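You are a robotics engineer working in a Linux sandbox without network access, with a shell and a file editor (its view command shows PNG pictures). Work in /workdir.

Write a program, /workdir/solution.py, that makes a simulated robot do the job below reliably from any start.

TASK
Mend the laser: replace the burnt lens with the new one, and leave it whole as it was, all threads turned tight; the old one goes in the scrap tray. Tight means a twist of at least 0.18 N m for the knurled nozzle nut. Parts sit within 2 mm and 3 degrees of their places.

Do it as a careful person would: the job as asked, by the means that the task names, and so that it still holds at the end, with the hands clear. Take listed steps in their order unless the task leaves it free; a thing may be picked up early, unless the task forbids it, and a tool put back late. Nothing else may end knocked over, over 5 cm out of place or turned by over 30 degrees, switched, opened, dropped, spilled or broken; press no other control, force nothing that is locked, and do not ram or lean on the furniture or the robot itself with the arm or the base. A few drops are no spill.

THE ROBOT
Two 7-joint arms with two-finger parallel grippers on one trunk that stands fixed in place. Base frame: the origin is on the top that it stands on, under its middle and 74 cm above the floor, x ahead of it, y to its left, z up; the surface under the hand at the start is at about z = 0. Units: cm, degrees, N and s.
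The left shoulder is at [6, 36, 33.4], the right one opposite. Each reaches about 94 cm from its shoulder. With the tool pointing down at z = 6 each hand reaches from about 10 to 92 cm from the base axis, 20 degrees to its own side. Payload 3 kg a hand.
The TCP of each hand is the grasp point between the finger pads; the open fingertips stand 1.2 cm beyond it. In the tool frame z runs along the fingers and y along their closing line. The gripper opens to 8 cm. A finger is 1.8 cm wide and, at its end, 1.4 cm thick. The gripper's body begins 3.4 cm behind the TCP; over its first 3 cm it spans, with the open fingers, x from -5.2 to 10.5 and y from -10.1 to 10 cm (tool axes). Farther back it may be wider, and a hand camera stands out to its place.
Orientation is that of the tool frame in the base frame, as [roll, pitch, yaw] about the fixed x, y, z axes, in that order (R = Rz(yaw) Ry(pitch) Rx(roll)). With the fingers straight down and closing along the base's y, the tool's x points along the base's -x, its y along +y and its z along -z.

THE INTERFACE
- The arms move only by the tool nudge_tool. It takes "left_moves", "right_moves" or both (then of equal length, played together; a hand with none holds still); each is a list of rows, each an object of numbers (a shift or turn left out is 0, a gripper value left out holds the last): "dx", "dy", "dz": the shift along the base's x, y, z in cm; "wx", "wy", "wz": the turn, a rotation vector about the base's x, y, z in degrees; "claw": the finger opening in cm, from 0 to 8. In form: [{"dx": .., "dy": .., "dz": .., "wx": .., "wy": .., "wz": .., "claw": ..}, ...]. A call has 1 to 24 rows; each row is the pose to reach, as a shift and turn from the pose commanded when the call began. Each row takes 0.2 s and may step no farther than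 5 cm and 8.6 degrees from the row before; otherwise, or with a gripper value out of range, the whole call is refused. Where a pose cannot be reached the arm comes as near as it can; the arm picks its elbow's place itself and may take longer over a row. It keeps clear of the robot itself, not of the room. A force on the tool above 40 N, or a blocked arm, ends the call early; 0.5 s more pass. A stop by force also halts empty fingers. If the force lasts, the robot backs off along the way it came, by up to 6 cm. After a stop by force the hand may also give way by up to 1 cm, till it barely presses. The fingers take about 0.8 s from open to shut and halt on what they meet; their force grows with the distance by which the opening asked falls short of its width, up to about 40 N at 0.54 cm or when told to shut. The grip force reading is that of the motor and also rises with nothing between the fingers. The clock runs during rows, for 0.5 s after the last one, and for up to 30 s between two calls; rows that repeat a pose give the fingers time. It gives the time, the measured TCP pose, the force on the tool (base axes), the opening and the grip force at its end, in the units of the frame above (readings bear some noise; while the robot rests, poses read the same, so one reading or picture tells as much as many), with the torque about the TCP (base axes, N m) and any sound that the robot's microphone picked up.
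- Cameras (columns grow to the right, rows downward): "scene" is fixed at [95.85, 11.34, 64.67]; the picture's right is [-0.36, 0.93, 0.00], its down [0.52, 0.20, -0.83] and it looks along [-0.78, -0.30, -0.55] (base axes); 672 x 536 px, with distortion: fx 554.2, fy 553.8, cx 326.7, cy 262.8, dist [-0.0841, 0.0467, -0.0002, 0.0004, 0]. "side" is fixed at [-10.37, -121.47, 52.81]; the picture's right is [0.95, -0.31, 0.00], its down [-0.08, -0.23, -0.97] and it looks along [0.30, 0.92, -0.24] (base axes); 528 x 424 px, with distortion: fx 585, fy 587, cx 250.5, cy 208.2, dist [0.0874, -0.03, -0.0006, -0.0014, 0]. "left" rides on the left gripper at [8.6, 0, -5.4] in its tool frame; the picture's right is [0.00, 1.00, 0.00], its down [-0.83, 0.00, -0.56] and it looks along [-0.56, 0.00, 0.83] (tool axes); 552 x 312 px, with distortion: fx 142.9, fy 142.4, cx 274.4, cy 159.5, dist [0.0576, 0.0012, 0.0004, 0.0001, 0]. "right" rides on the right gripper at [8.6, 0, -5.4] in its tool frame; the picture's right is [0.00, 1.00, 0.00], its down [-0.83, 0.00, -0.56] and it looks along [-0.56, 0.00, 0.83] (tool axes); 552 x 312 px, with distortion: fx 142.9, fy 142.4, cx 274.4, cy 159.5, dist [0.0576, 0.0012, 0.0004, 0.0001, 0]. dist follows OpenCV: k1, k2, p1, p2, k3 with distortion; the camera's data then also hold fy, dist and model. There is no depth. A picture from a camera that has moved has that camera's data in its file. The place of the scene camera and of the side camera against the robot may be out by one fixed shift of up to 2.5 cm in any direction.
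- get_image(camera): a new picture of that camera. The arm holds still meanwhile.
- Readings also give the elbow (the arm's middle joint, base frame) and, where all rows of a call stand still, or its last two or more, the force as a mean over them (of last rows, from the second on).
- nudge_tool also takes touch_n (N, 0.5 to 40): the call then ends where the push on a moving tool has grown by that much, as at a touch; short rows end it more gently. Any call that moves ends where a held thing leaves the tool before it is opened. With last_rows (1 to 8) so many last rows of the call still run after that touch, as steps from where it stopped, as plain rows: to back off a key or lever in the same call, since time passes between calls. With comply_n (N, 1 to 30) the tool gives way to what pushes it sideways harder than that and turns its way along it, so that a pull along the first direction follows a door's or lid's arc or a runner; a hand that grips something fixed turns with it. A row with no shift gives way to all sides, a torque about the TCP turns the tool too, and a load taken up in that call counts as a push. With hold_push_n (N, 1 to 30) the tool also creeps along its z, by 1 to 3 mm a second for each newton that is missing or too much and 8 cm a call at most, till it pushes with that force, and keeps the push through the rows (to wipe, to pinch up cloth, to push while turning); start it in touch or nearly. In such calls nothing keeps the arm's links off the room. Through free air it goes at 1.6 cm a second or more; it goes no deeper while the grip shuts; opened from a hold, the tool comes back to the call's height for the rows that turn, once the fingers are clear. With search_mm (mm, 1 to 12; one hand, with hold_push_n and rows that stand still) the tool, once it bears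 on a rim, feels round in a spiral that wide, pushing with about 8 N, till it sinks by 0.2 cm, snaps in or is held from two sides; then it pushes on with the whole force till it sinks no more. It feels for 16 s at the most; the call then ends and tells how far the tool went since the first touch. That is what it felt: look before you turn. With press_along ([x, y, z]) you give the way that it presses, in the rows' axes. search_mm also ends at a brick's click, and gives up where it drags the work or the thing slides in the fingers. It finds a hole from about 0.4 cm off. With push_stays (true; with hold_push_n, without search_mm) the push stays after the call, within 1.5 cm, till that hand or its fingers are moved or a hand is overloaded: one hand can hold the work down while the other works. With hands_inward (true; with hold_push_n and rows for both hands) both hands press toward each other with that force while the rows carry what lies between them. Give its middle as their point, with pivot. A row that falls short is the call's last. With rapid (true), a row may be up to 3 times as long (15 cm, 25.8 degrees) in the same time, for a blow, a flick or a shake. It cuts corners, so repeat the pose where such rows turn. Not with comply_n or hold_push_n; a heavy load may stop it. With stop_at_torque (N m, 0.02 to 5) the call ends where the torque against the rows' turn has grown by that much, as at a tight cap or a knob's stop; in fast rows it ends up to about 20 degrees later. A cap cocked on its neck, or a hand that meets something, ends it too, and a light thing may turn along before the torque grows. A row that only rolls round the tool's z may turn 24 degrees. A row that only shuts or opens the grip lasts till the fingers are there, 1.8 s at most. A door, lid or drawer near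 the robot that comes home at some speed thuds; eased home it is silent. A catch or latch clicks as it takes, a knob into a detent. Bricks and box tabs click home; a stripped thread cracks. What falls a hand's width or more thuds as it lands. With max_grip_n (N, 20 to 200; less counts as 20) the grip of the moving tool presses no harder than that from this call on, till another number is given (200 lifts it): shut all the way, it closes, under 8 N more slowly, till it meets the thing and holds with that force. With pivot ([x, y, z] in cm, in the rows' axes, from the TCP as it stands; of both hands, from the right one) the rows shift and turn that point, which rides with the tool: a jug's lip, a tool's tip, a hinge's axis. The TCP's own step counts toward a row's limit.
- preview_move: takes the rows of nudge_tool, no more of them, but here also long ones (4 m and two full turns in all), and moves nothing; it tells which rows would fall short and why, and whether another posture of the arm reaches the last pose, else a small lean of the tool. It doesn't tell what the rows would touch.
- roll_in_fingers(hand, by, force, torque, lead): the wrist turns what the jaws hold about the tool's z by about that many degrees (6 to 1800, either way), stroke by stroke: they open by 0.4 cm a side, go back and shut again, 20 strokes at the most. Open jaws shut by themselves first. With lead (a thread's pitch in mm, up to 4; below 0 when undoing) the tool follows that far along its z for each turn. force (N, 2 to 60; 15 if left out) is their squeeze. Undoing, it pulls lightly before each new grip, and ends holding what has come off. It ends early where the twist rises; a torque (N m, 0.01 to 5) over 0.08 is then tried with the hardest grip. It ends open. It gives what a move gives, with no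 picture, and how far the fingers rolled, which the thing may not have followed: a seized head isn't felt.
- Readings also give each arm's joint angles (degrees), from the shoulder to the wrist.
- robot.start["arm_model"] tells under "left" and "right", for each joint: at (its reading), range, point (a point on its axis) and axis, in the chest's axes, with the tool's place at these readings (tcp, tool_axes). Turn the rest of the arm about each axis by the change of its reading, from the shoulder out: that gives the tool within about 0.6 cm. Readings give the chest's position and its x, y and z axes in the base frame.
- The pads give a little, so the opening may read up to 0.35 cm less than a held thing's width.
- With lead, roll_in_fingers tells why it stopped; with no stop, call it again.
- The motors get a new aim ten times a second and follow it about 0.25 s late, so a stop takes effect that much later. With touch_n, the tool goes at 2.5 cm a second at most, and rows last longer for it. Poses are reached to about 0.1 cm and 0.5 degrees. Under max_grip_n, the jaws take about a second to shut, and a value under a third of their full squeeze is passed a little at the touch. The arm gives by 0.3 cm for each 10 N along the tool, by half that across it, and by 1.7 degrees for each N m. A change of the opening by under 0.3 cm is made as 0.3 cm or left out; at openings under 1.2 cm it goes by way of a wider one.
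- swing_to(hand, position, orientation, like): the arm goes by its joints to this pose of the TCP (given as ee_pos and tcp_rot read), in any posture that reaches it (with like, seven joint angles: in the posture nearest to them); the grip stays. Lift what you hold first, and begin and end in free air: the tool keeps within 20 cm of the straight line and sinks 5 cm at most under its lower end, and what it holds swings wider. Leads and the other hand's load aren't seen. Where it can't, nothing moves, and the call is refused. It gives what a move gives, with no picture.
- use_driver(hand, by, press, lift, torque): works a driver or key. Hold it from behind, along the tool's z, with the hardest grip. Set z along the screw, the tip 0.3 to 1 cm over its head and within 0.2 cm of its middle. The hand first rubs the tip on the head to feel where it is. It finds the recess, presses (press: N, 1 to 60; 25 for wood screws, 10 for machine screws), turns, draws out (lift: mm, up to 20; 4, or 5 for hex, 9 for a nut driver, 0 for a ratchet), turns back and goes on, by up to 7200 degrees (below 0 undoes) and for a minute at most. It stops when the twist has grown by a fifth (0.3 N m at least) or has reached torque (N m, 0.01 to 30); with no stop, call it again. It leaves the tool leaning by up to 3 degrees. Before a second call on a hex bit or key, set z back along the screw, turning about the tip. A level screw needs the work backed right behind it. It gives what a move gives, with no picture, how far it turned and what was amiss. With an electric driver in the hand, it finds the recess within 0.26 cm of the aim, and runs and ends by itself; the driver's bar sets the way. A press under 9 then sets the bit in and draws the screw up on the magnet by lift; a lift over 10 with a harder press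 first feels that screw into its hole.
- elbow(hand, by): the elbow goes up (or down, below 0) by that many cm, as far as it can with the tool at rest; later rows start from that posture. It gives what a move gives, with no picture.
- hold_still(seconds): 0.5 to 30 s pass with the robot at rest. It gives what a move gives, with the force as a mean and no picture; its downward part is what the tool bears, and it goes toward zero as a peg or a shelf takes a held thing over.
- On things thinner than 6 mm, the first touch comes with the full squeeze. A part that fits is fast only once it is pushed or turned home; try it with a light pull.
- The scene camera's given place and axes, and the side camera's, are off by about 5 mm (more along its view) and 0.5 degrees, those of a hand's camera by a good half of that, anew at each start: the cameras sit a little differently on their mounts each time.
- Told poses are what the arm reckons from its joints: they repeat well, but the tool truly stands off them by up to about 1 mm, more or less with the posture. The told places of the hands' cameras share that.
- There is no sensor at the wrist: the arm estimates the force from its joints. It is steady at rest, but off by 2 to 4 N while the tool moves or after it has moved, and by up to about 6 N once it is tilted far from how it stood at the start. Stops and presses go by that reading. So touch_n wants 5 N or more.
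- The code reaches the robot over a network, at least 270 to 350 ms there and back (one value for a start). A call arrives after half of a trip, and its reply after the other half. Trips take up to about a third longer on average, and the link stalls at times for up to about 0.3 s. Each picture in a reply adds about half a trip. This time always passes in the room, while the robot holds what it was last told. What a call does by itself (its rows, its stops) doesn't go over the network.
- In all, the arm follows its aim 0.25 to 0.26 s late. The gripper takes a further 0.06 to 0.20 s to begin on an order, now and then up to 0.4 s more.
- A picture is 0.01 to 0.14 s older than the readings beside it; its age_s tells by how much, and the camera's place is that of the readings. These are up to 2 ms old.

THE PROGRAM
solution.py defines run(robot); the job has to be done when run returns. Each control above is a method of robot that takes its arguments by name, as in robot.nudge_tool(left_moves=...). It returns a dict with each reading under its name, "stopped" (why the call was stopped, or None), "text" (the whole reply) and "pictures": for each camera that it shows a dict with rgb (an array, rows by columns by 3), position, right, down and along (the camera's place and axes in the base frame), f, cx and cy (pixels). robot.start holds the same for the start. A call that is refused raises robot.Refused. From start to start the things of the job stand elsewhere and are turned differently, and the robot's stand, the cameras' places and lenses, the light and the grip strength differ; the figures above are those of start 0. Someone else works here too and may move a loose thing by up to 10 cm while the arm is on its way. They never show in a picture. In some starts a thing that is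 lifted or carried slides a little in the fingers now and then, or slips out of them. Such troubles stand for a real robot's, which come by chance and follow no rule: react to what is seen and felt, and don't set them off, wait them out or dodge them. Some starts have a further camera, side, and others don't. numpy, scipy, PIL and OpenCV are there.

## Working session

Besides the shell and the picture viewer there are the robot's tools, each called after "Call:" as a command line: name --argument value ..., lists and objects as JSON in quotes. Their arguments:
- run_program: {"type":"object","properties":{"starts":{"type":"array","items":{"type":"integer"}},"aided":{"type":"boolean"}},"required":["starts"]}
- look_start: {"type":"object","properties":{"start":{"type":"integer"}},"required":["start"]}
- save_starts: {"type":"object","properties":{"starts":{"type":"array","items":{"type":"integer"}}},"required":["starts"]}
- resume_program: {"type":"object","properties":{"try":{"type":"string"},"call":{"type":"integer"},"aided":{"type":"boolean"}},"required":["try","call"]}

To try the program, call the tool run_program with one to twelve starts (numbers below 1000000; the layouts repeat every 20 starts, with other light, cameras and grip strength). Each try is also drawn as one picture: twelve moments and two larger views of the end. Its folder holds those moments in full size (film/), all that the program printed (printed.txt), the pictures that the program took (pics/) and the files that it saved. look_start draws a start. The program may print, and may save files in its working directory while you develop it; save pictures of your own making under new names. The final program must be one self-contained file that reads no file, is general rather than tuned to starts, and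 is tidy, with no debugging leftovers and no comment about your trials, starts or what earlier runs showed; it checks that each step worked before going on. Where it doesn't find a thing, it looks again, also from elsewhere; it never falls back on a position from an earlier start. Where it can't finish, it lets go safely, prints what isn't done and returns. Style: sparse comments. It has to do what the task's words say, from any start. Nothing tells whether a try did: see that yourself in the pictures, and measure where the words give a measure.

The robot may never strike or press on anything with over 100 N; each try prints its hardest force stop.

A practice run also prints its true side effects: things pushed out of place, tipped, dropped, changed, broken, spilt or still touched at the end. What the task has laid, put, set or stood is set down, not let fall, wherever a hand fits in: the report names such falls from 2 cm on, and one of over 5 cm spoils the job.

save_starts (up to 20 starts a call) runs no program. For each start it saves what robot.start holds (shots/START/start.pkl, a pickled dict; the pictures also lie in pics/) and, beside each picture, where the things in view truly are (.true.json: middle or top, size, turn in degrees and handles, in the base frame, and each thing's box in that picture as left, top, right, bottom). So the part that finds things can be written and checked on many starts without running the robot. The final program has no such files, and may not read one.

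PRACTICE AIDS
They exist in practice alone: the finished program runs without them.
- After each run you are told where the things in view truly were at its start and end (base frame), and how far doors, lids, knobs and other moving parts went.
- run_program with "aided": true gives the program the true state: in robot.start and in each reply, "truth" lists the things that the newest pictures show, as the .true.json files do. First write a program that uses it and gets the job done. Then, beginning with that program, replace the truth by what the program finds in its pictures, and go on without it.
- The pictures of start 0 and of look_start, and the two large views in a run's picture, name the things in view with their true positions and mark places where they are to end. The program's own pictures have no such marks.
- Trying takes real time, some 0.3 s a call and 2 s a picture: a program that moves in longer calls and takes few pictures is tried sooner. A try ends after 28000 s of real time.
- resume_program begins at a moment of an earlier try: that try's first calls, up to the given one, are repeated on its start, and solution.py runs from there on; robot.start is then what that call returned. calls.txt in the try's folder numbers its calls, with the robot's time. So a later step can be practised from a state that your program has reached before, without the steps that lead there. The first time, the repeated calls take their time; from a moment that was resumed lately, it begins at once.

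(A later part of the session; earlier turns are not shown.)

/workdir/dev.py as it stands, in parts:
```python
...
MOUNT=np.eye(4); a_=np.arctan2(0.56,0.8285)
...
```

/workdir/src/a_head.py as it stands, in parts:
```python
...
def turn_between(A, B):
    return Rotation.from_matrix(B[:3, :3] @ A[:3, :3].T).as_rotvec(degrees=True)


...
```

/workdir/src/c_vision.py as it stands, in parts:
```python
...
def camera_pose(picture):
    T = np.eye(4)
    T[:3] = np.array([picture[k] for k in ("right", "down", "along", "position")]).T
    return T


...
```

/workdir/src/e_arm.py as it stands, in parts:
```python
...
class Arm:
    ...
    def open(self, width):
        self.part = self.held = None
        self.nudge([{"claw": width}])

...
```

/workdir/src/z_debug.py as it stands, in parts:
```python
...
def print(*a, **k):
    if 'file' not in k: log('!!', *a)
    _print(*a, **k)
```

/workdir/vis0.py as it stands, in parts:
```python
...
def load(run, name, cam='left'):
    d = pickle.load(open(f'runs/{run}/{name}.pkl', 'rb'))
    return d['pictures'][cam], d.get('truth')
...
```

```bash
cd /workdir; cat src/f_job.py
```

```text
# ---------------------------------------------------------------- the job

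class Part:
    """A loose thing. place is its pose in the head; pose is where it was last known to be."""

    def __init__(self, name, kind, place=None, entry=0.0):
        self.name, self.kind, self.place, self.entry = name, kind, place, entry
        self.pose = self.grip_yaw = None
        self.fitted = False


class Job:
    def __init__(self, robot):
        readings = dict(robot.start)
        self.robot = robot
        self.arms = [Arm(robot, side, readings) for side in ("left", "right")]
        self.arm = self.main = None
        self.room = Room()
        self.head = None
        self.nuts = [Part("nozzle nut", NUT, place, STUD_TOP - NUT_Z) for place in NUT_PLACES]
        self.plate = Part("gas nozzle", PLATE, PLATE_PLACE, STUD_TOP - PLATE_Z)
        self.ring = Part("pressure ring", RING, pose((0, 0, RING_Z)), 0.6)
        self.burnt = Part("burnt lens", BURNT, pose((0, 0, LENS_Z)), 0.6)
        self.lens = Part("new lens", LENS, pose((0, 0, LENS_Z)), 0.6)
        self.tray = Part("scrap tray", TRAY)
        self.parts = self.nuts + [self.plate, self.ring, self.burnt, self.lens, self.tray]

    def steps(self):
        yield "find the laser head, the new lens and the scrap tray", self.survey
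        for part in self.nuts + [self.plate, self.ring]:
            yield f"take off the {part.name}", lambda p=part: self.transfer(p, self.main, self.park)
        yield "put the burnt lens in the scrap tray", self.scrap
        for part in [self.lens, self.ring, self.plate] + self.nuts[::-1]:
            yield f"fit the {part.name}", lambda p=part: self.transfer(p, self.main, self.install)
        yield "tighten and check the nuts", self.finish

    # ---- getting about

    def other(self, arm):
        return self.arms[arm is self.arms[0]]

    def use(self, arm):
        """Make arm the working one, with the other out of its way."""
        if arm is not self.arm:
            idle = self.other(arm)
            if idle.tool[2, 3] < 32:
                idle.move(raised(idle.tool, 32 - idle.tool[2, 3]))
            rest = Arm.REST[idle.side]
            idle.move(tool_pose(rest, idle.bearing(rest)), 4.8)
            self.arm = arm

    def look(self):
        view = self.arm.look()
        self.room.note(view)
        return view

    def obstacles(self, but=None):
        parts = [p for p in self.parts if p.pose is not None and p is not but]
        return [(BODY, self.head)] + [(p.kind, p.pose) for p in parts]

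    def map_room(self, but=None):
        self.room.build(self.obstacles(but), [(but.kind, but.pose)] if but else [])

    def hand_points(self, opening):
        points = surface_points(hand_solids(opening) + CAMERA_MOUNT)
        if self.arm.part:
            points = np.r_[points, apply(self.arm.held, surface_points(self.arm.part.kind.solids))]
        return points

    def route(self, goal):
        """Waypoints of the lowest clear way to goal: up, across, down."""
        start = self.arm.tool
        points = self.hand_points(self.arm.opening)
        ends = [self.room.clearance(apply(T, points)) for T in (start, goal)]
        margin = np.clip(min(ends) - 0.1, 0.9, 1.8)
        for height in np.arange(min(start[2, 3], goal[2, 3]), 36, 1.5):
            up, over = (raised(T, max(height - T[2, 3], 0)) for T in (start, goal))
            across = [up] + self.arm.line(over, 1.5, up)
            if self.room.clearance(np.vstack([apply(T, points) for T in across])) >= margin:
                break
        return [up] * bool(height > start[2, 3]) + [over] + [goal] * bool(height > goal[2, 3])

    def travel(self, goal):
        for T in self.route(goal):
            self.arm.move(T, 3.0 if self.arm.part else 4.5)

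    def handiest(self, point, yaws):
        return max((tool_pose(point, yaw) for yaw in yaws), key=lambda T: self.arm.wrist_turn(T)[1])

    # ---- finding things

    def overviews(self, around=None):
        """Pairs of opposite pictures, first over a point and then over the whole bench."""
        places = [(32, 0, 40), (24, -12, 34), (34, 16, 34), (38, -22, 36)]
        if around is not None:
            places.insert(0, (around[0], around[1], 30))
        for place in places:
            place = np.array(place, float)
            radius = self.arm.radius(place)
            place[:2] = self.arm.base + (place[:2] - self.arm.base) * np.clip(radius, 36, 62) / radius
            goal = tool_pose(place, self.arm.bearing(place) + 45 * self.arm.wrist_sign)
            here = self.arm.tool
            if here[2, 3] < 28:
                self.arm.move(raised(here, 30 - here[2, 3]))
            if self.arm.can_follow([goal]):
                self.arm.move(goal)
                first = self.look()
                self.arm.roll(-180 * self.arm.wrist_sign)
                yield [first, self.look()]

    def sight(self, views, part, around, radius):
        """Set the part's pose if these pictures show it standing near a point."""
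        twins = [p for p in self.parts if p.kind is part.kind and p is not part and p.pose is not None]
        T, score = search(views, part.kind, around, radius, [(p.pose[:3, 3], 2) for p in twins])
        if score < 0.6:
            return False
        if part.kind is not TRAY:
            T, support = fit(views, [(part.kind, np.eye(4))], T, others=self.obstacles(part))
            if support < 0.55:
                return False
        if part.pose is not None and abs(wrap(yaw_of(T) - yaw_of(part.pose))) > 90:
            T = T @ upright((0, 0, 0), 180)
        part.pose, part.fitted = T, False
        return True

    def hunt(self, part):
        around = None if part.pose is None else part.pose[:3, 3]
        for views in self.overviews(around):
            if around is not None and self.sight(views, part, around, 14):
                return
            if self.sight(views, part, (30, 0), 48):
                return
        raise GiveUp(f"the {part.name} is nowhere to be seen")

    def survey(self):
        self.use(self.arms[0])
        for views in self.overviews():
            self.head, score = search(views, HEAD, (30, 0), 48)
            if score > 0.65:
                break
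        else:
            raise GiveUp("the laser head is nowhere to be seen")
        self.head = fit(views, WHOLE_HEAD, self.head, reaches=(3, 2, 1.5)).pose
        self.note_fitted(self.parts[:5])
        self.main = min(self.arms, key=lambda arm: abs(arm.radius(self.head[:3, 3]) - 50))
        self.use(self.main)
        views += self.calibrate()
        for part in (self.lens, self.tray):
            if not self.sight(views, part, (30, 0), 48):
                self.hunt(part)

    def note_fitted(self, parts):
        for part in parts:
            part.pose, part.fitted = self.head @ part.place, True

    def calibrate(self):
        """Opposite views of the head give its place and the camera's mounting error together."""
        arm = self.arm
        self.map_room()
        middle = self.handiest(apply(self.head, (0, 0, 19)), yaw_of(self.head) + np.array([-90, 90]))
        self.travel(middle @ pose(turn=(0, 0, 89)))
        views = [self.look()]
        for _ in range(2):
            arm.roll(89)
            views.append(self.look())
        self.head, support = fit(views, WHOLE_HEAD, self.head, calibrate=True,
                                 reaches=(6, 4, 3, 2, 1.5, 1.5))
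        if support < 0.6:
            raise GiveUp("the laser head does not look as expected")
        self.note_fitted(self.parts[:5])
        arm.open(NUT.width + 0.65)
        close_up = tool_pose(apply(self.nuts[0].pose, (0, 0, 3.6)), yaw_of(arm.tool))
        arm.move(raised(close_up, 19 - close_up[2, 3]))
        arm.move(close_up, 2.0)
        views.append(arm.look())
        arm.roll(-178)
        views.append(arm.look())
        self.head = fit(views, WHOLE_HEAD, self.head, calibrate=True, reaches=(3, 2, 1.5, 1.5)).pose
        self.note_fitted(self.parts[:5])
        return views[:3]

    def measure_grip(self, part):
        """Update how the part sits in the fingers, and tell whether it has slid."""
        arm = self.arm
        view = arm.look()
        tool = view.tool
        pieces, spin = [(part.kind, arm.held)], 5 if part.kind.turns else 1e-3
        loose = fit([view], pieces, tool, (0.6, 0.15, 0.6, 0.3, 12, spin), reaches=(7, 5, 3, 2, 1.5, 1.5))
        if loose.support < 0.45:
            raise Mishap(f"the {part.name} is not where it should be in the fingers")
        change = inv(tool) @ loose.pose
        slid = abs(change[2, 3]) > 0.2 or tilt_of(change) > 3
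        if not slid:
            firm = fit([view], pieces, tool, (0.6, 0.15, 1e-3, 1e-3, 1e-3, spin), reaches=(5, 3, 2, 1.5, 1.5))
            change = inv(tool) @ firm.pose
        arm.held = change @ arm.held
        return slid

    def is_seated(self, part, view):
        place = self.head @ part.place
        slack = (0.3, 0.3, 0.3, 3, 3, 3 if part.kind.turns else 1e-3)
        T, support = fit([view], [(part.kind, np.eye(4))], place, slack, self.obstacles(part),
                         reaches=(4, 3, 2, 1.5))
        error = inv(place) @ T
        return support > 0.45 and norm(error[:3, 3]) < 0.3 and tilt_of(error) < 3.5

    # ---- taking things

    def transfer(self, part, arm, put):
        self.use(arm)
        for _ in range(6):
            try:
                if part.fitted:
                    self.take_out(part)
                else:
                    self.pick_up(part)
                if put(part):
                    return
            except Mishap as mishap:
                print(f"{mishap}; trying again")
                self.recover(part)
        raise GiveUp(f"the {part.name} could not be handled")

    def recover(self, part):
        arm = self.arm
        if arm.part and abs(arm.opening - part.kind.width) < 0.5:
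            try:
                arm.move(raised(arm.tool, 3), 0.5, touch_n=15)
                self.park(part)
                return
            except Mishap as mishap:
                print(mishap)
        if arm.part:
            part.pose, part.fitted = upright(arm.tool[:3, 3] * (1, 1, 0), yaw_of(part.pose)), False
        arm.open(part.kind.width + 0.7)
        arm.slide(raised(arm.tool, 4), 2.0)
        if norm((self.head @ part.place - part.pose)[:2, 3]) < 2 and self.is_seated(part, self.look()):
            self.note_fitted([part])
        if not part.fitted:
            self.hunt(part)

    def grip(self, part):
        arm = self.arm
        arm.close()
        if abs(arm.opening - part.kind.width + 0.08) > 0.25:
            raise Mishap(f"the fingers missed the {part.name}")
        self.note_held(part)

    def note_held(self, part):
        arm = self.arm
        if not part.kind.turns:
            part.pose = upright(part.pose[:3, 3], yaw_of(arm.tool))
        arm.part, arm.held = part, inv(arm.tool) @ part.pose

    def head_grip(self, part):
        """The tool's pose at a fitted part: across the head, clear of the studs, for lens and ring."""
        across = 0 if part.kind in (NUT, PLATE) else 90
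        point = apply(self.head @ part.place, (0, 0, part.kind.grip_z))
        return self.handiest(point, yaw_of(self.head) + across + np.array([0, 180]))

    def approach_fitted(self, part):
        arm, goal = self.arm, self.head_grip(part)
        opening = part.kind.width + (0.65 if part.kind is NUT else 1.2)
        self.map_room()
        if abs(arm.opening - opening) > 0.3:
            arm.open(opening)
        top = part.kind.height - part.kind.grip_z + 1.2
        self.travel(raised(goal, top + 2.0))
        arm.move(raised(goal, 0.5), 0.5, touch_n=8)
        arm.move(goal, 0.15, touch_n=6)
        arm.settle(goal, 0.08)

    def take_out(self, part):
        arm = self.arm
        self.approach_fitted(part)
        if part.kind is NUT:
            self.unscrew(part)
        else:
            self.grip(part)
        part.fitted = False
        arm.move(raised(arm.tool, part.entry + (0.3 if part.kind is NUT else 1.8)), 0.4, touch_n=15)

    def unscrew(self, nut):
        arm = self.arm
        arm.wind_up(1)
        arm.close()
        turned = 0
        while turned < 3 * 360 * THREAD_DEPTH / PITCH:
            if abs(arm.opening - NUT.width) > 0.4:
                raise Mishap("the fingers missed the nut")
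            angle = arm.stroke(1)
            turned += angle
            if turned > 0.85 * 360 * THREAD_DEPTH / PITCH:
                nut.pose = raised(self.head @ nut.place, arm.tool[2, 3] - NUT.grip_z - NUT_Z)
                self.note_held(nut)
                if arm.pulls_free(1.0):
                    return
                arm.part = None
            arm.regrip(1, angle)
        raise GiveUp("a nut does not come off")

    def plan_pick(self, part):
        """A clear, reachable grip on a standing part; the tool leans only where it must."""
        arm = self.arm
        self.map_room(part)
        point = apply(part.pose, (0, 0, part.kind.grip_z))
        points = self.hand_points(part.kind.width + 1.5)
        yaws = yaw_of(part.pose) + (np.array([0, 180]) if part.kind.turns else np.arange(0, 360, 10))
        options = []
        for lean in (0, -12, -22):
            for yaw in yaws:
                T = tool_pose(point, yaw, lean)
                wrist = apply(T, (0, 0, -25))
                room = min(self.room.clearance(apply(raised(T, dz), points)) for dz in (0, 3))
                spare = arm.wrist_turn(T)[1]
                if spare > 12 and room > 0.4 and 28 < arm.radius(wrist) < 80:
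                    crowding = max(25 - self.other(arm).radius(wrist), 0)
                    habit = abs(wrap(yaw - yaw_of(part.pose))) if part.grip_yaw is not None else -spare
                    options.append((-min(room, 2.5) - 0.12 * lean + 0.25 * crowding + 0.004 * habit,
                                    lean, yaw, T))
        tried = []
        for _, lean, yaw, T in sorted(options, key=lambda o: o[0]):
            if any(lean == a and abs(wrap(yaw - b)) < 25 for a, b in tried):
                continue
            tried.append((lean, yaw))
            if arm.can_follow(self.route(raised(T, 6)) + [T]):
                return T
        return None

    def pick_up(self, part):
        arm = self.arm
        opening = min(part.kind.width + 1.5, 8)
        if abs(arm.opening - opening) > 0.3:
            arm.open(opening)
        for _ in range(5):
            goal = self.plan_pick(part)
            if goal is None:
                raise Mishap(f"there is no clear way to the {part.name}")
            self.travel(raised(goal, 6))
            expected = part.pose
            if not self.sight([self.look()], part, expected[:3, 3], 12):
                self.hunt(part)
            elif norm(part.pose[:3, 3] - expected[:3, 3]) < 1.0:
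                break
        else:
            raise Mishap(f"the {part.name} keeps being elsewhere")
        if part.kind.turns:
            goal = part.pose @ inv(expected) @ goal
        else:
            goal = pose(part.pose[:3, 3] - expected[:3, 3]) @ goal
        arm.move(raised(goal, part.kind.height - part.kind.grip_z + 1.8), 2.0)
        arm.move(goal, 0.5, touch_n=8)
        arm.settle(goal, 0.08)
        self.grip(part)
        if part is not self.burnt:
            self.measure_grip(part)
        arm.move(raised(arm.tool, 3), 1.0)

    # ---- putting things down

    def plan_spot(self, part, arms):
        """A tool pose that stands the held part on bare table, where arms can take it again."""
        arm = self.arm
        self.map_room(part)
        spots = grid(np.arange(8, 56, 2), np.arange(-40, 41, 2), 0)
        good = np.ones(len(spots), bool)
        for a in arms:
            good &= (a.radius(spots) > 34) & (a.radius(spots) < 70) & (self.other(a).radius(spots) > 27)
        for thing in (self.lens, self.tray):
            if thing is not part and not thing.fitted:
                good &= norm(spots - thing.pose[:3, 3], axis=1) > (15 if part is self.plate else 9)
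        spots = spots[good]
        points = self.hand_points(part.kind.width + 1.5)
        level = apply(tool_pose((0, 0, part.kind.grip_z), 0), surface_points(hand_solids(8)))
        now = arm.tool @ arm.held
        options = []
        for yaw in yaw_of(now) + np.arange(-180, 180, 20):
            turn = upright((0, 0, 0), yaw)
            T = turn @ inv(arm.held)
            again = apply(upright((0, 0, 0), yaw_of(T)), level)
            room = self.room.clearance(spots[:, None] + np.r_[apply(T, points), again][::2])
            cost = norm(spots - now[:3, 3] * (1, 1, 0), axis=1) - 6 * np.minimum(room, 3)
            cost += 0.02 * abs(wrap(yaw - yaw_of(now)))
            options += [(cost[i], pose(spots[i]) @ T) for i in np.argsort(cost)[:40] if room[i] > 1.2]
        tried = []
        for _, T in sorted(options, key=lambda o: o[0]):
            if arm.wrist_turn(T)[1] > 20 and all(norm(T[:3, 3] - t) > 3 for t in tried):
                tried.append(T[:3, 3])
                if arm.can_follow(self.route(raised(T, 3)) + [T]):
                    return T
        raise GiveUp(f"there is no room to set the {part.name} down")

    def set_down(self, part, goal, opening):
        arm = self.arm
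        arm.move(raised(goal, 1.5), 0.5, touch_n=8)
        if arm.lower(goal, beyond=0.6) > 1.3:
            raise Mishap(f"something is under the {part.name}")
        T = arm.tool @ arm.held
        part.pose = upright(T[:3, 3] * (1, 1, 0), yaw_of(T))
        part.grip_yaw = yaw_of(arm.tool)
        arm.open(opening)
        arm.move(raised(arm.tool, max(part.kind.height - part.kind.grip_z + 2.5, 4.5)), 1.5)

    def park(self, part, arms=None):
        goal = self.plan_spot(part, arms or [self.arm])
        self.travel(raised(goal, 3))
        self.set_down(part, goal, part.kind.width + 1.5)
        if not self.sight([self.look()], part, part.pose[:3, 3], 6):
            self.hunt(part)
        return True

    def scrap(self):
        carrier = min(self.arms, key=lambda arm: abs(arm.radius(self.tray.pose[:3, 3]) - 58))
        if carrier.radius(self.head[:3, 3]) < 32:
            self.transfer(self.burnt, self.main, lambda part: self.park(part, self.arms))
        self.use(carrier)
        self.hunt(self.tray)
        self.transfer(self.burnt, carrier, self.discard)

    def plan_discard(self):
        arm = self.arm
        self.map_room(self.burnt)
        points = self.hand_points(BURNT.width + 0.7)
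        options = []
        for lean in (0, 12, -12):
            for yaw in yaw_of(self.tray.pose) + np.arange(0, 360, 15):
                for shift in grid((-1.5, 0, 1.5), (-1.5, 0, 1.5), TRAY_FLOOR):
                    T = upright(apply(self.tray.pose, shift), yaw) @ pose(turn=(0, lean, 0)) @ inv(arm.held)
                    T = raised(T, 2.6 * np.sin(np.radians(abs(lean))))
                    wrist = apply(T, (0, 0, -25))
                    room = self.room.clearance(apply(T, points))
                    if room > 0.4 and arm.wrist_turn(T)[1] > 12:
                        crowding = max(25 - self.other(arm).radius(wrist), 0)
                        options.append((0.15 * (abs(lean) + crowding) - room + 0.2 * norm(shift), T))
        tried = []
        for _, T in sorted(options, key=lambda o: o[0]):
            if all(norm(turn_between(T, t)) > 20 for t in tried):
                tried.append(T)
                if arm.can_follow(self.route(raised(T, 9)) + [T]):
                    return T
        raise Mishap("there is no clear way into the scrap tray")

    def discard(self, part):
        arm, tray = self.arm, self.tray
        for _ in range(4):
            goal, expected = self.plan_discard(), tray.pose
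            self.travel(raised(goal, 9))
            if not self.sight([self.look()], tray, expected[:3, 3], 14):
                self.hunt(tray)
            elif norm(tray.pose[:3, 3] - expected[:3, 3]) < 1.0:
                break
        else:
            raise Mishap("the scrap tray keeps being elsewhere")
        arm.move(raised(goal, 4), 2.0)
        self.set_down(part, goal, part.kind.width + 0.7)
        arm.move(raised(arm.tool, 4), 2.0)
        view = self.look()
        floor = apply(tray.pose, grid(np.arange(-3, 3.1, 0.5), np.arange(-4, 4.1, 0.5), TRAY_FLOOR))
        if likeness([view], BURNT.look[:2], floor).max() < 0.4:
            raise Mishap("the burnt lens is not in the scrap tray")
        return True

    # ---- rebuilding

    def install(self, part):
        arm = self.arm
        if tilt_of(arm.held) < 174 or norm(arm.held[:2, 3]) > 0.5:
            self.park(part)
            return False
        place = self.head @ part.place
        if not part.kind.turns:
            place = upright(place[:3, 3], yaw_of(self.head_grip(part)))
        elif arm.wrist_turn(place @ inv(arm.held))[1] < 15:
            place = place @ upright((0, 0, 0), 180)
        self.map_room(part)
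        self.travel(raised(place @ inv(arm.held), part.entry + 1.8))
        if part.kind is NUT:
            self.measure_grip(part)
            arm.wind_up(-1)
            place = upright(place[:3, 3], yaw_of(arm.tool @ arm.held))
        rest = THREAD_DEPTH if part.kind is NUT else 0.0
        for attempt in range(3):
            if part.kind is not NUT or attempt:
                self.measure_grip(part)
            if tilt_of(arm.held) < 174:
                self.park(part)
                return False
            goal = place @ inv(arm.held)
            arm.settle(raised(goal, part.entry + 0.3))
            gap = arm.lower(raised(goal, rest))
            if gap > 0.22:
                gap = arm.feel_in(raised(goal, rest), 2 + attempt)
                gap = arm.lower(raised(arm.tool, -gap)) if gap > 0.22 else gap
            if gap <= 0.22:
                break
            arm.move(raised(goal, part.entry + 1.8), 0.5)
        else:
            raise Mishap(f"the {part.name} does not go into its place")
        if part.kind is NUT:
            self.screw_on(part)
        arm.open(part.kind.width + (0.65 if part.kind is NUT else 1.0))
        self.note_fitted([part])
        arm.move(raised(arm.tool, part.kind.height - part.kind.grip_z + 3.2), 1.0)
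        if part.kind is NUT:
            arm.roll(arm.wrist_turn(self.head_grip(part))[0])
        if not self.is_seated(part, self.look()):
            print(f"the {part.name} does not sit right; fitting it again")
            return False
        return True

    def screw_on(self, nut):
        arm = self.arm
        for _ in range(3):
            arm.nudge([{"dz": -0.1}])
            start = arm.tool
            angle = arm.stroke(-1)
            if not arm.pulls_free(0.5):
                break
            arm.roll(angle)
            arm.lower(start)
        else:
            raise Mishap("the nut's thread does not catch")
        arm.part = None
        self.note_fitted([nut])
        turned = angle
        while turned < 1.4 * 360 * THREAD_DEPTH / PITCH:
            arm.regrip(-1, angle)
            angle = arm.stroke(-1, stop_at_torque=0.2)
            turned += angle
            if arm.stopped and turned > 0.8 * 360 * THREAD_DEPTH / PITCH:
                break
        arm.regrip(-1, angle - 144)
        self.tighten()

    def tighten(self):
        arm = self.arm
        for _ in range(3):
            arm.call("roll_in_fingers", hand=arm.side, by=90, force=60, torque=FINAL_TORQUE,
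                     lead=10 * PITCH)
            if "torque asked" in (arm.stopped or ""):
                return
        raise GiveUp("a nut does not come tight")

    def finish(self):
        """The first nut is tried again, since the second may have eased it."""
        nut = self.nuts[1]
        self.approach_fitted(nut)
        self.tighten()
        self.arm.move(raised(self.arm.tool, 7), 1.5)
        view = self.look()
        for part in self.nuts + [self.plate]:
            if not self.is_seated(part, view):
                raise GiveUp(f"the {part.name} does not sit right")

    def let_go(self):
        arm = self.arm
        if arm is None:
            return
        try:
            if arm.part and abs(arm.opening - arm.part.kind.width) < 0.5:
                self.park(arm.part)
        except (Mishap, GiveUp, self.robot.Refused) as trouble:
            print(trouble)
        arm.open(min(arm.opening + 0.7, 8))
        arm.slide(raised(arm.tool, max(30 - arm.tool[2, 3], 0)), 2.5)


FINAL_TORQUE = 0.32


def run(robot):
    job = Job(robot)
    steps = list(job.steps())
    for i, (_, step) in enumerate(steps):
        try:
            step()
        except (Mishap, GiveUp, robot.Refused) as trouble:
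            print(f"Stopped: {trouble}. Not done: " + "; ".join(name for name, _ in steps[i:]))
            break
    else:
        print("The lens is replaced and the head is whole and tight.")
    job.let_go()
```

View /workdir/start0/pics/000_scene.png

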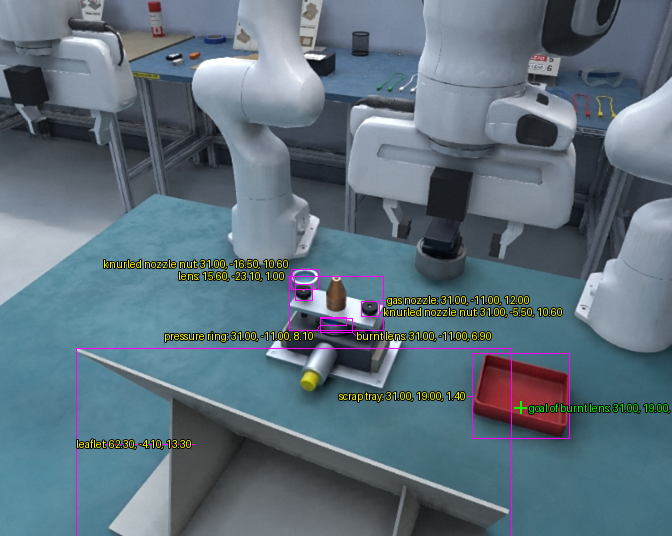

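```bash
cd /workdir; ls runs; nproc; free -g; cat x3.py; cat ik.py | head -60; ls runs/012_start0 | head -20; sed -n 1,40p runs/012_start0/printed.txt
```

```text
002_start0
003_start1
004_start1
005_start1
006_start1
007_start1
008_start0
008_start12
008_start13
008_start14
008_start17
008_start19
008_start2
008_start3
008_start4
008_start6
008_start8
008_start9
009_start15
009_start4
010_start1
010_start13
010_start4
011_start13
012_start0
012_start10
012_start11
012_start12
012_start13
012_start16
012_start17
012_start18
012_start2
012_start3
012_start5
012_start7
013_start18
013_start4
014_start16
014_start4
015_start16
015_start4
2
               total        used        free      shared  buff/cache   available
Mem:               3           0           3           0           0           3
Swap:              0           0           0

def run(robot):
    job = Job(robot); job.survey(); arm = job.arm
    nut = job.nuts[0]
    def ny():
        arm.look(); return int(min(tru('nozzle nut'), key=lambda t: t[0][1])[1])
    def tz(n=4):
        out = []
        for _ in range(n):
            arm.call('hold_still', seconds=0.5); out.append(arm.reading('wrist_torque')[2])
        return out
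    job.approach_fitted(nut)
    arm.wind_up(-1); arm.roll(-100); arm.close()
    print('rest', tz(6))
    arm.call('hold_still', seconds=4); print([l for l in arm.readings['text'].split('\n') if l.startswith('left') and ('orce' in l or 'orque' in l)])
    arm.nudge([{'wz': 2.0 * (k + 1)} for k in range(4)]); a = tz(); arm.open(3.25); print('undo 8', a, tz(), ny()); arm.close()
    arm.roll(30); arm.open(3.25); arm.close()
    for turn in (15, 15, 10, 8, 8, 8, 8, 20, 40):
        arm.nudge([{'wz': -turn * (k + 1) / 5} for k in range(5)]); first = arm.reading('wrist_torque')[2]
        a = tz(); arm.open(3.25); b = tz(); print(ny(), first, a, b, 'twist %.2f' % (np.mean(a) - np.mean(b))); arm.close()
    print(arm.reading('gripper_force'))
import numpy as np,pickle
from scipy.spatial.transform import Rotation as Rot
from scipy.optimize import least_squares
from lib0 import down
d=pickle.load(open('shots/0/start.pkl','rb'))
def fk(side,q):
    m=d['arm_model'][side]; p=np.array(m['tcp']); A=np.array(m['tool_axes']).T
    for i in range(6,-1,-1):
        R=Rot.from_rotvec(np.array(m['axis'][i])*(q[i]-m['at'][i]),degrees=True).as_matrix()
        c=np.array(m['point'][i]); p=c+R@(p-c); A=R@A
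    return p+[0,0,33.4],A
def ik(side,p,R,q0=None):
    m=d['arm_model'][side]; rg=np.array(m['range'])
    def f(q):
        P,A=fk(side,q); return np.r_[P-p,Rot.from_matrix(A@R.as_matrix().T).as_rotvec()*20,(q[2])*0.0005]
    r=least_squares(f,m['at'],bounds=(rg[:,0],rg[:,1]))
    return r.x.round(0),np.abs(r.fun[:6]).max().round(2)
if __name__=='__main__':
  for z in (2,8,16,25):
    print(z,[(r,)+tuple(ik('left',np.array([6+r,36,z]),down(-90))[0][[1,3,5]])+(ik('left',np.array([6+r,36,z]),down(-90))[1],) for r in (20,24,27,29,31,75,80)])
calls.txt
film
film.png
log.txt
pics
printed.txt
solution.py
v001.pkl
v002.pkl
v003.pkl
v004.pkl
v005.pkl
v006.pkl
v007.pkl
v008.pkl
v009.pkl
v010.pkl
v011.pkl
v012.pkl
v013.pkl
the new lens slipped; trying again
The lens is replaced and the head is whole and tight.
```

```bash
cd /workdir; cat > /tmp/a1.py <<'E'
exec(open('/workdir/dev.py').read())
import os
for run in sorted(glob.glob('runs/01[2-5]_start*')):
    run=os.path.basename(run)
    R={}
    for f in sorted(glob.glob(f'runs/{run}/v*.pkl')):
        d=pickle.load(open(f,'rb')); 
        key=tuple(np.round(d['mount'][:3,3],4)) if 'mount' in d else 0
        R.setdefault(key,[]).append((d['tool'],camera_pose(d['picture'])))
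    for key,S in R.items():
        if len(S)<4: continue
        A=np.vstack([np.c_[np.eye(3),T[:3,:3]] for T,C in S]); b=np.concatenate([C[:3,3]-T[:3,3] for T,C in S])
        x=np.linalg.lstsq(np.r_[A,np.eye(6)[2:3]],np.r_[b,0],rcond=None)[0]
        rb=np.concatenate([turn_between(T@MOUNT,C) for T,C in S])
        y=np.linalg.lstsq(np.r_[A,np.eye(6)[2:3]],np.r_[rb,0],rcond=None)[0]
        print(run,len(S),x,np.abs(A@x-b).max().round(3),np.std(A@x-b).round(3),'rot',y,np.std(A@y-rb).round(3))
E
python3 /tmp/a1.py; grep -o "el \[[^]]*\]" runs/012_start12/log.txt | uniq | head -40 | tr '\n' ' '
```

```text
012_start0 36 [ 0.092  0.079  0.001  8.618 -0.003 -5.409] 0.082 0.02 rot [ 0.016  0.07  -0.003  0.003 -0.164 -0.06 ] 0.108
012_start0 4 [ 0.088  0.03  -0.     8.63   0.005 -5.434] 0.016 0.009 rot [-0.032  0.092 -0.    -0.023 -0.189  0.092] 0.125
012_start10 32 [ 0.085  0.11   0.002  8.619  0.001 -5.407] 0.105 0.025 rot [ 0.022 -0.009  0.    -0.005 -0.152 -0.012] 0.114
012_start10 4 [ 0.085  0.053  0.     8.619  0.006 -5.435] 0.023 0.011 rot [ 0.039 -0.003 -0.     0.038 -0.154 -0.048] 0.032
012_start11 13 [ 0.124 -0.035 -0.004  8.625 -0.011 -5.405] 0.099 0.029 rot [ 0.053 -0.025  0.006  0.006 -0.149 -0.131] 0.174
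012_start12 34 [-0.047 -0.122  0.     8.624 -0.017 -5.408] 0.074 0.024 rot [ 0.064 -0.029  0.001  0.001 -0.173 -0.012] 0.125
012_start12 4 [-0.056 -0.113  0.     8.625  0.031 -5.435] 0.03 0.015 rot [ 0.042  0.009  0.    -0.031 -0.175  0.124] 0.093
012_start13 42 [-0.026 -0.082 -0.     8.616  0.012 -5.434] 0.077 0.021 rot [ 0.027  0.003 -0.001 -0.002 -0.152  0.07 ] 0.097
012_start16 10 [-0.102  0.115  0.     8.631  0.006 -5.411] 0.081 0.033 rot [-0.002  0.01  -0.001  0.008 -0.154  0.089] 0.149
012_start17 32 [-0.051 -0.102  0.     8.616  0.002 -5.409] 0.063 0.02 rot [-0.029  0.023  0.001  0.002 -0.162 -0.052] 0.098
012_start17 4 [-0.049 -0.064  0.     8.626  0.015 -5.402] 0.073 0.027 rot [-0.031  0.009 -0.     0.003 -0.182  0.034] 0.069
012_start18 36 [-0.107  0.03  -0.002  8.627 -0.001 -5.416] 0.095 0.022 rot [ 0.005  0.04  -0.004 -0.003 -0.161 -0.052] 0.105
012_start18 4 [-0.056  0.005  0.     8.611  0.036 -5.439] 0.034 0.016 rot [-0.001  0.057 -0.    -0.011 -0.157  0.108] 0.115
012_start2 32 [-0.094 -0.029  0.     8.616 -0.004 -5.406] 0.094 0.023 rot [ 0.073  0.035  0.001  0.002 -0.166  0.049] 0.12
012_start2 4 [-0.048 -0.043  0.     8.64   0.043 -5.416] 0.034 0.021 rot [ 0.03   0.077 -0.    -0.031 -0.218  0.161] 0.107
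012_start3 113 [ 0.116 -0.047  0.001  8.625 -0.028 -5.409] 0.096 0.023 rot [ 0.016  0.045 -0.    -0.    -0.156 -0.182] 0.122
012_start3 4 [ 0.066 -0.068  0.     8.639  0.015 -5.431] 0.021 0.01 rot [ 0.02   0.031  0.001 -0.015 -0.159 -0.009] 0.079
012_start5 31 [ 0.069 -0.065 -0.     8.614 -0.013 -5.409] 0.07 0.022 rot [-0.041 -0.006  0.001  0.006 -0.163 -0.064] 0.117
012_start5 4 [ 0.037 -0.068 -0.     8.608  0.003 -5.436] 0.041 0.018 rot [-0.01  -0.009  0.    -0.008 -0.119 -0.001] 0.018
012_start7 32 [-0.117 -0.032  0.     8.616  0.002 -5.415] 0.089 0.024 rot [-0.028 -0.001  0.002  0.011 -0.149  0.02 ] 0.114
012_start7 4 [-0.06  -0.051 -0.     8.645  0.043 -5.448] 0.047 0.018 rot [-0.005  0.012  0.     0.023 -0.168  0.148] 0.146
013_start18 23 [-0.111  0.022 -0.     8.619 -0.004 -5.406] 0.083 0.022 rot [ 0.017  0.034 -0.    -0.013 -0.168 -0.011] 0.119
013_start4 23 [-0.049 -0.086 -0.     8.613  0.008 -5.406] 0.099 0.023 rot [-0.043  0.065  0.001 -0.004 -0.16   0.104] 0.095
014_start16 56 [-0.098  0.107  0.001  8.617 -0.008 -5.401] 0.085 0.021 rot [ 0.01   0.001 -0.001  0.007 -0.17   0.07 ] 0.083
014_start4 56 [-0.05  -0.08  -0.     8.611 -0.012 -5.415] 0.084 0.02 rot [-0.043  0.098 -0.001 -0.014 -0.167  0.031] 0.083
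015_start16 17 [-0.1    0.112 -0.001  8.621 -0.007 -5.408] 0.09 0.028 rot [ 0.017  0.003  0.    -0.013 -0.182  0.071] 0.128
015_start4 17 [-0.052 -0.062  0.     8.604  0.01  -5.4  ] 0.079 0.024 rot [-0.06   0.079 -0.     0.01  -0.155  0.05 ] 0.125
```

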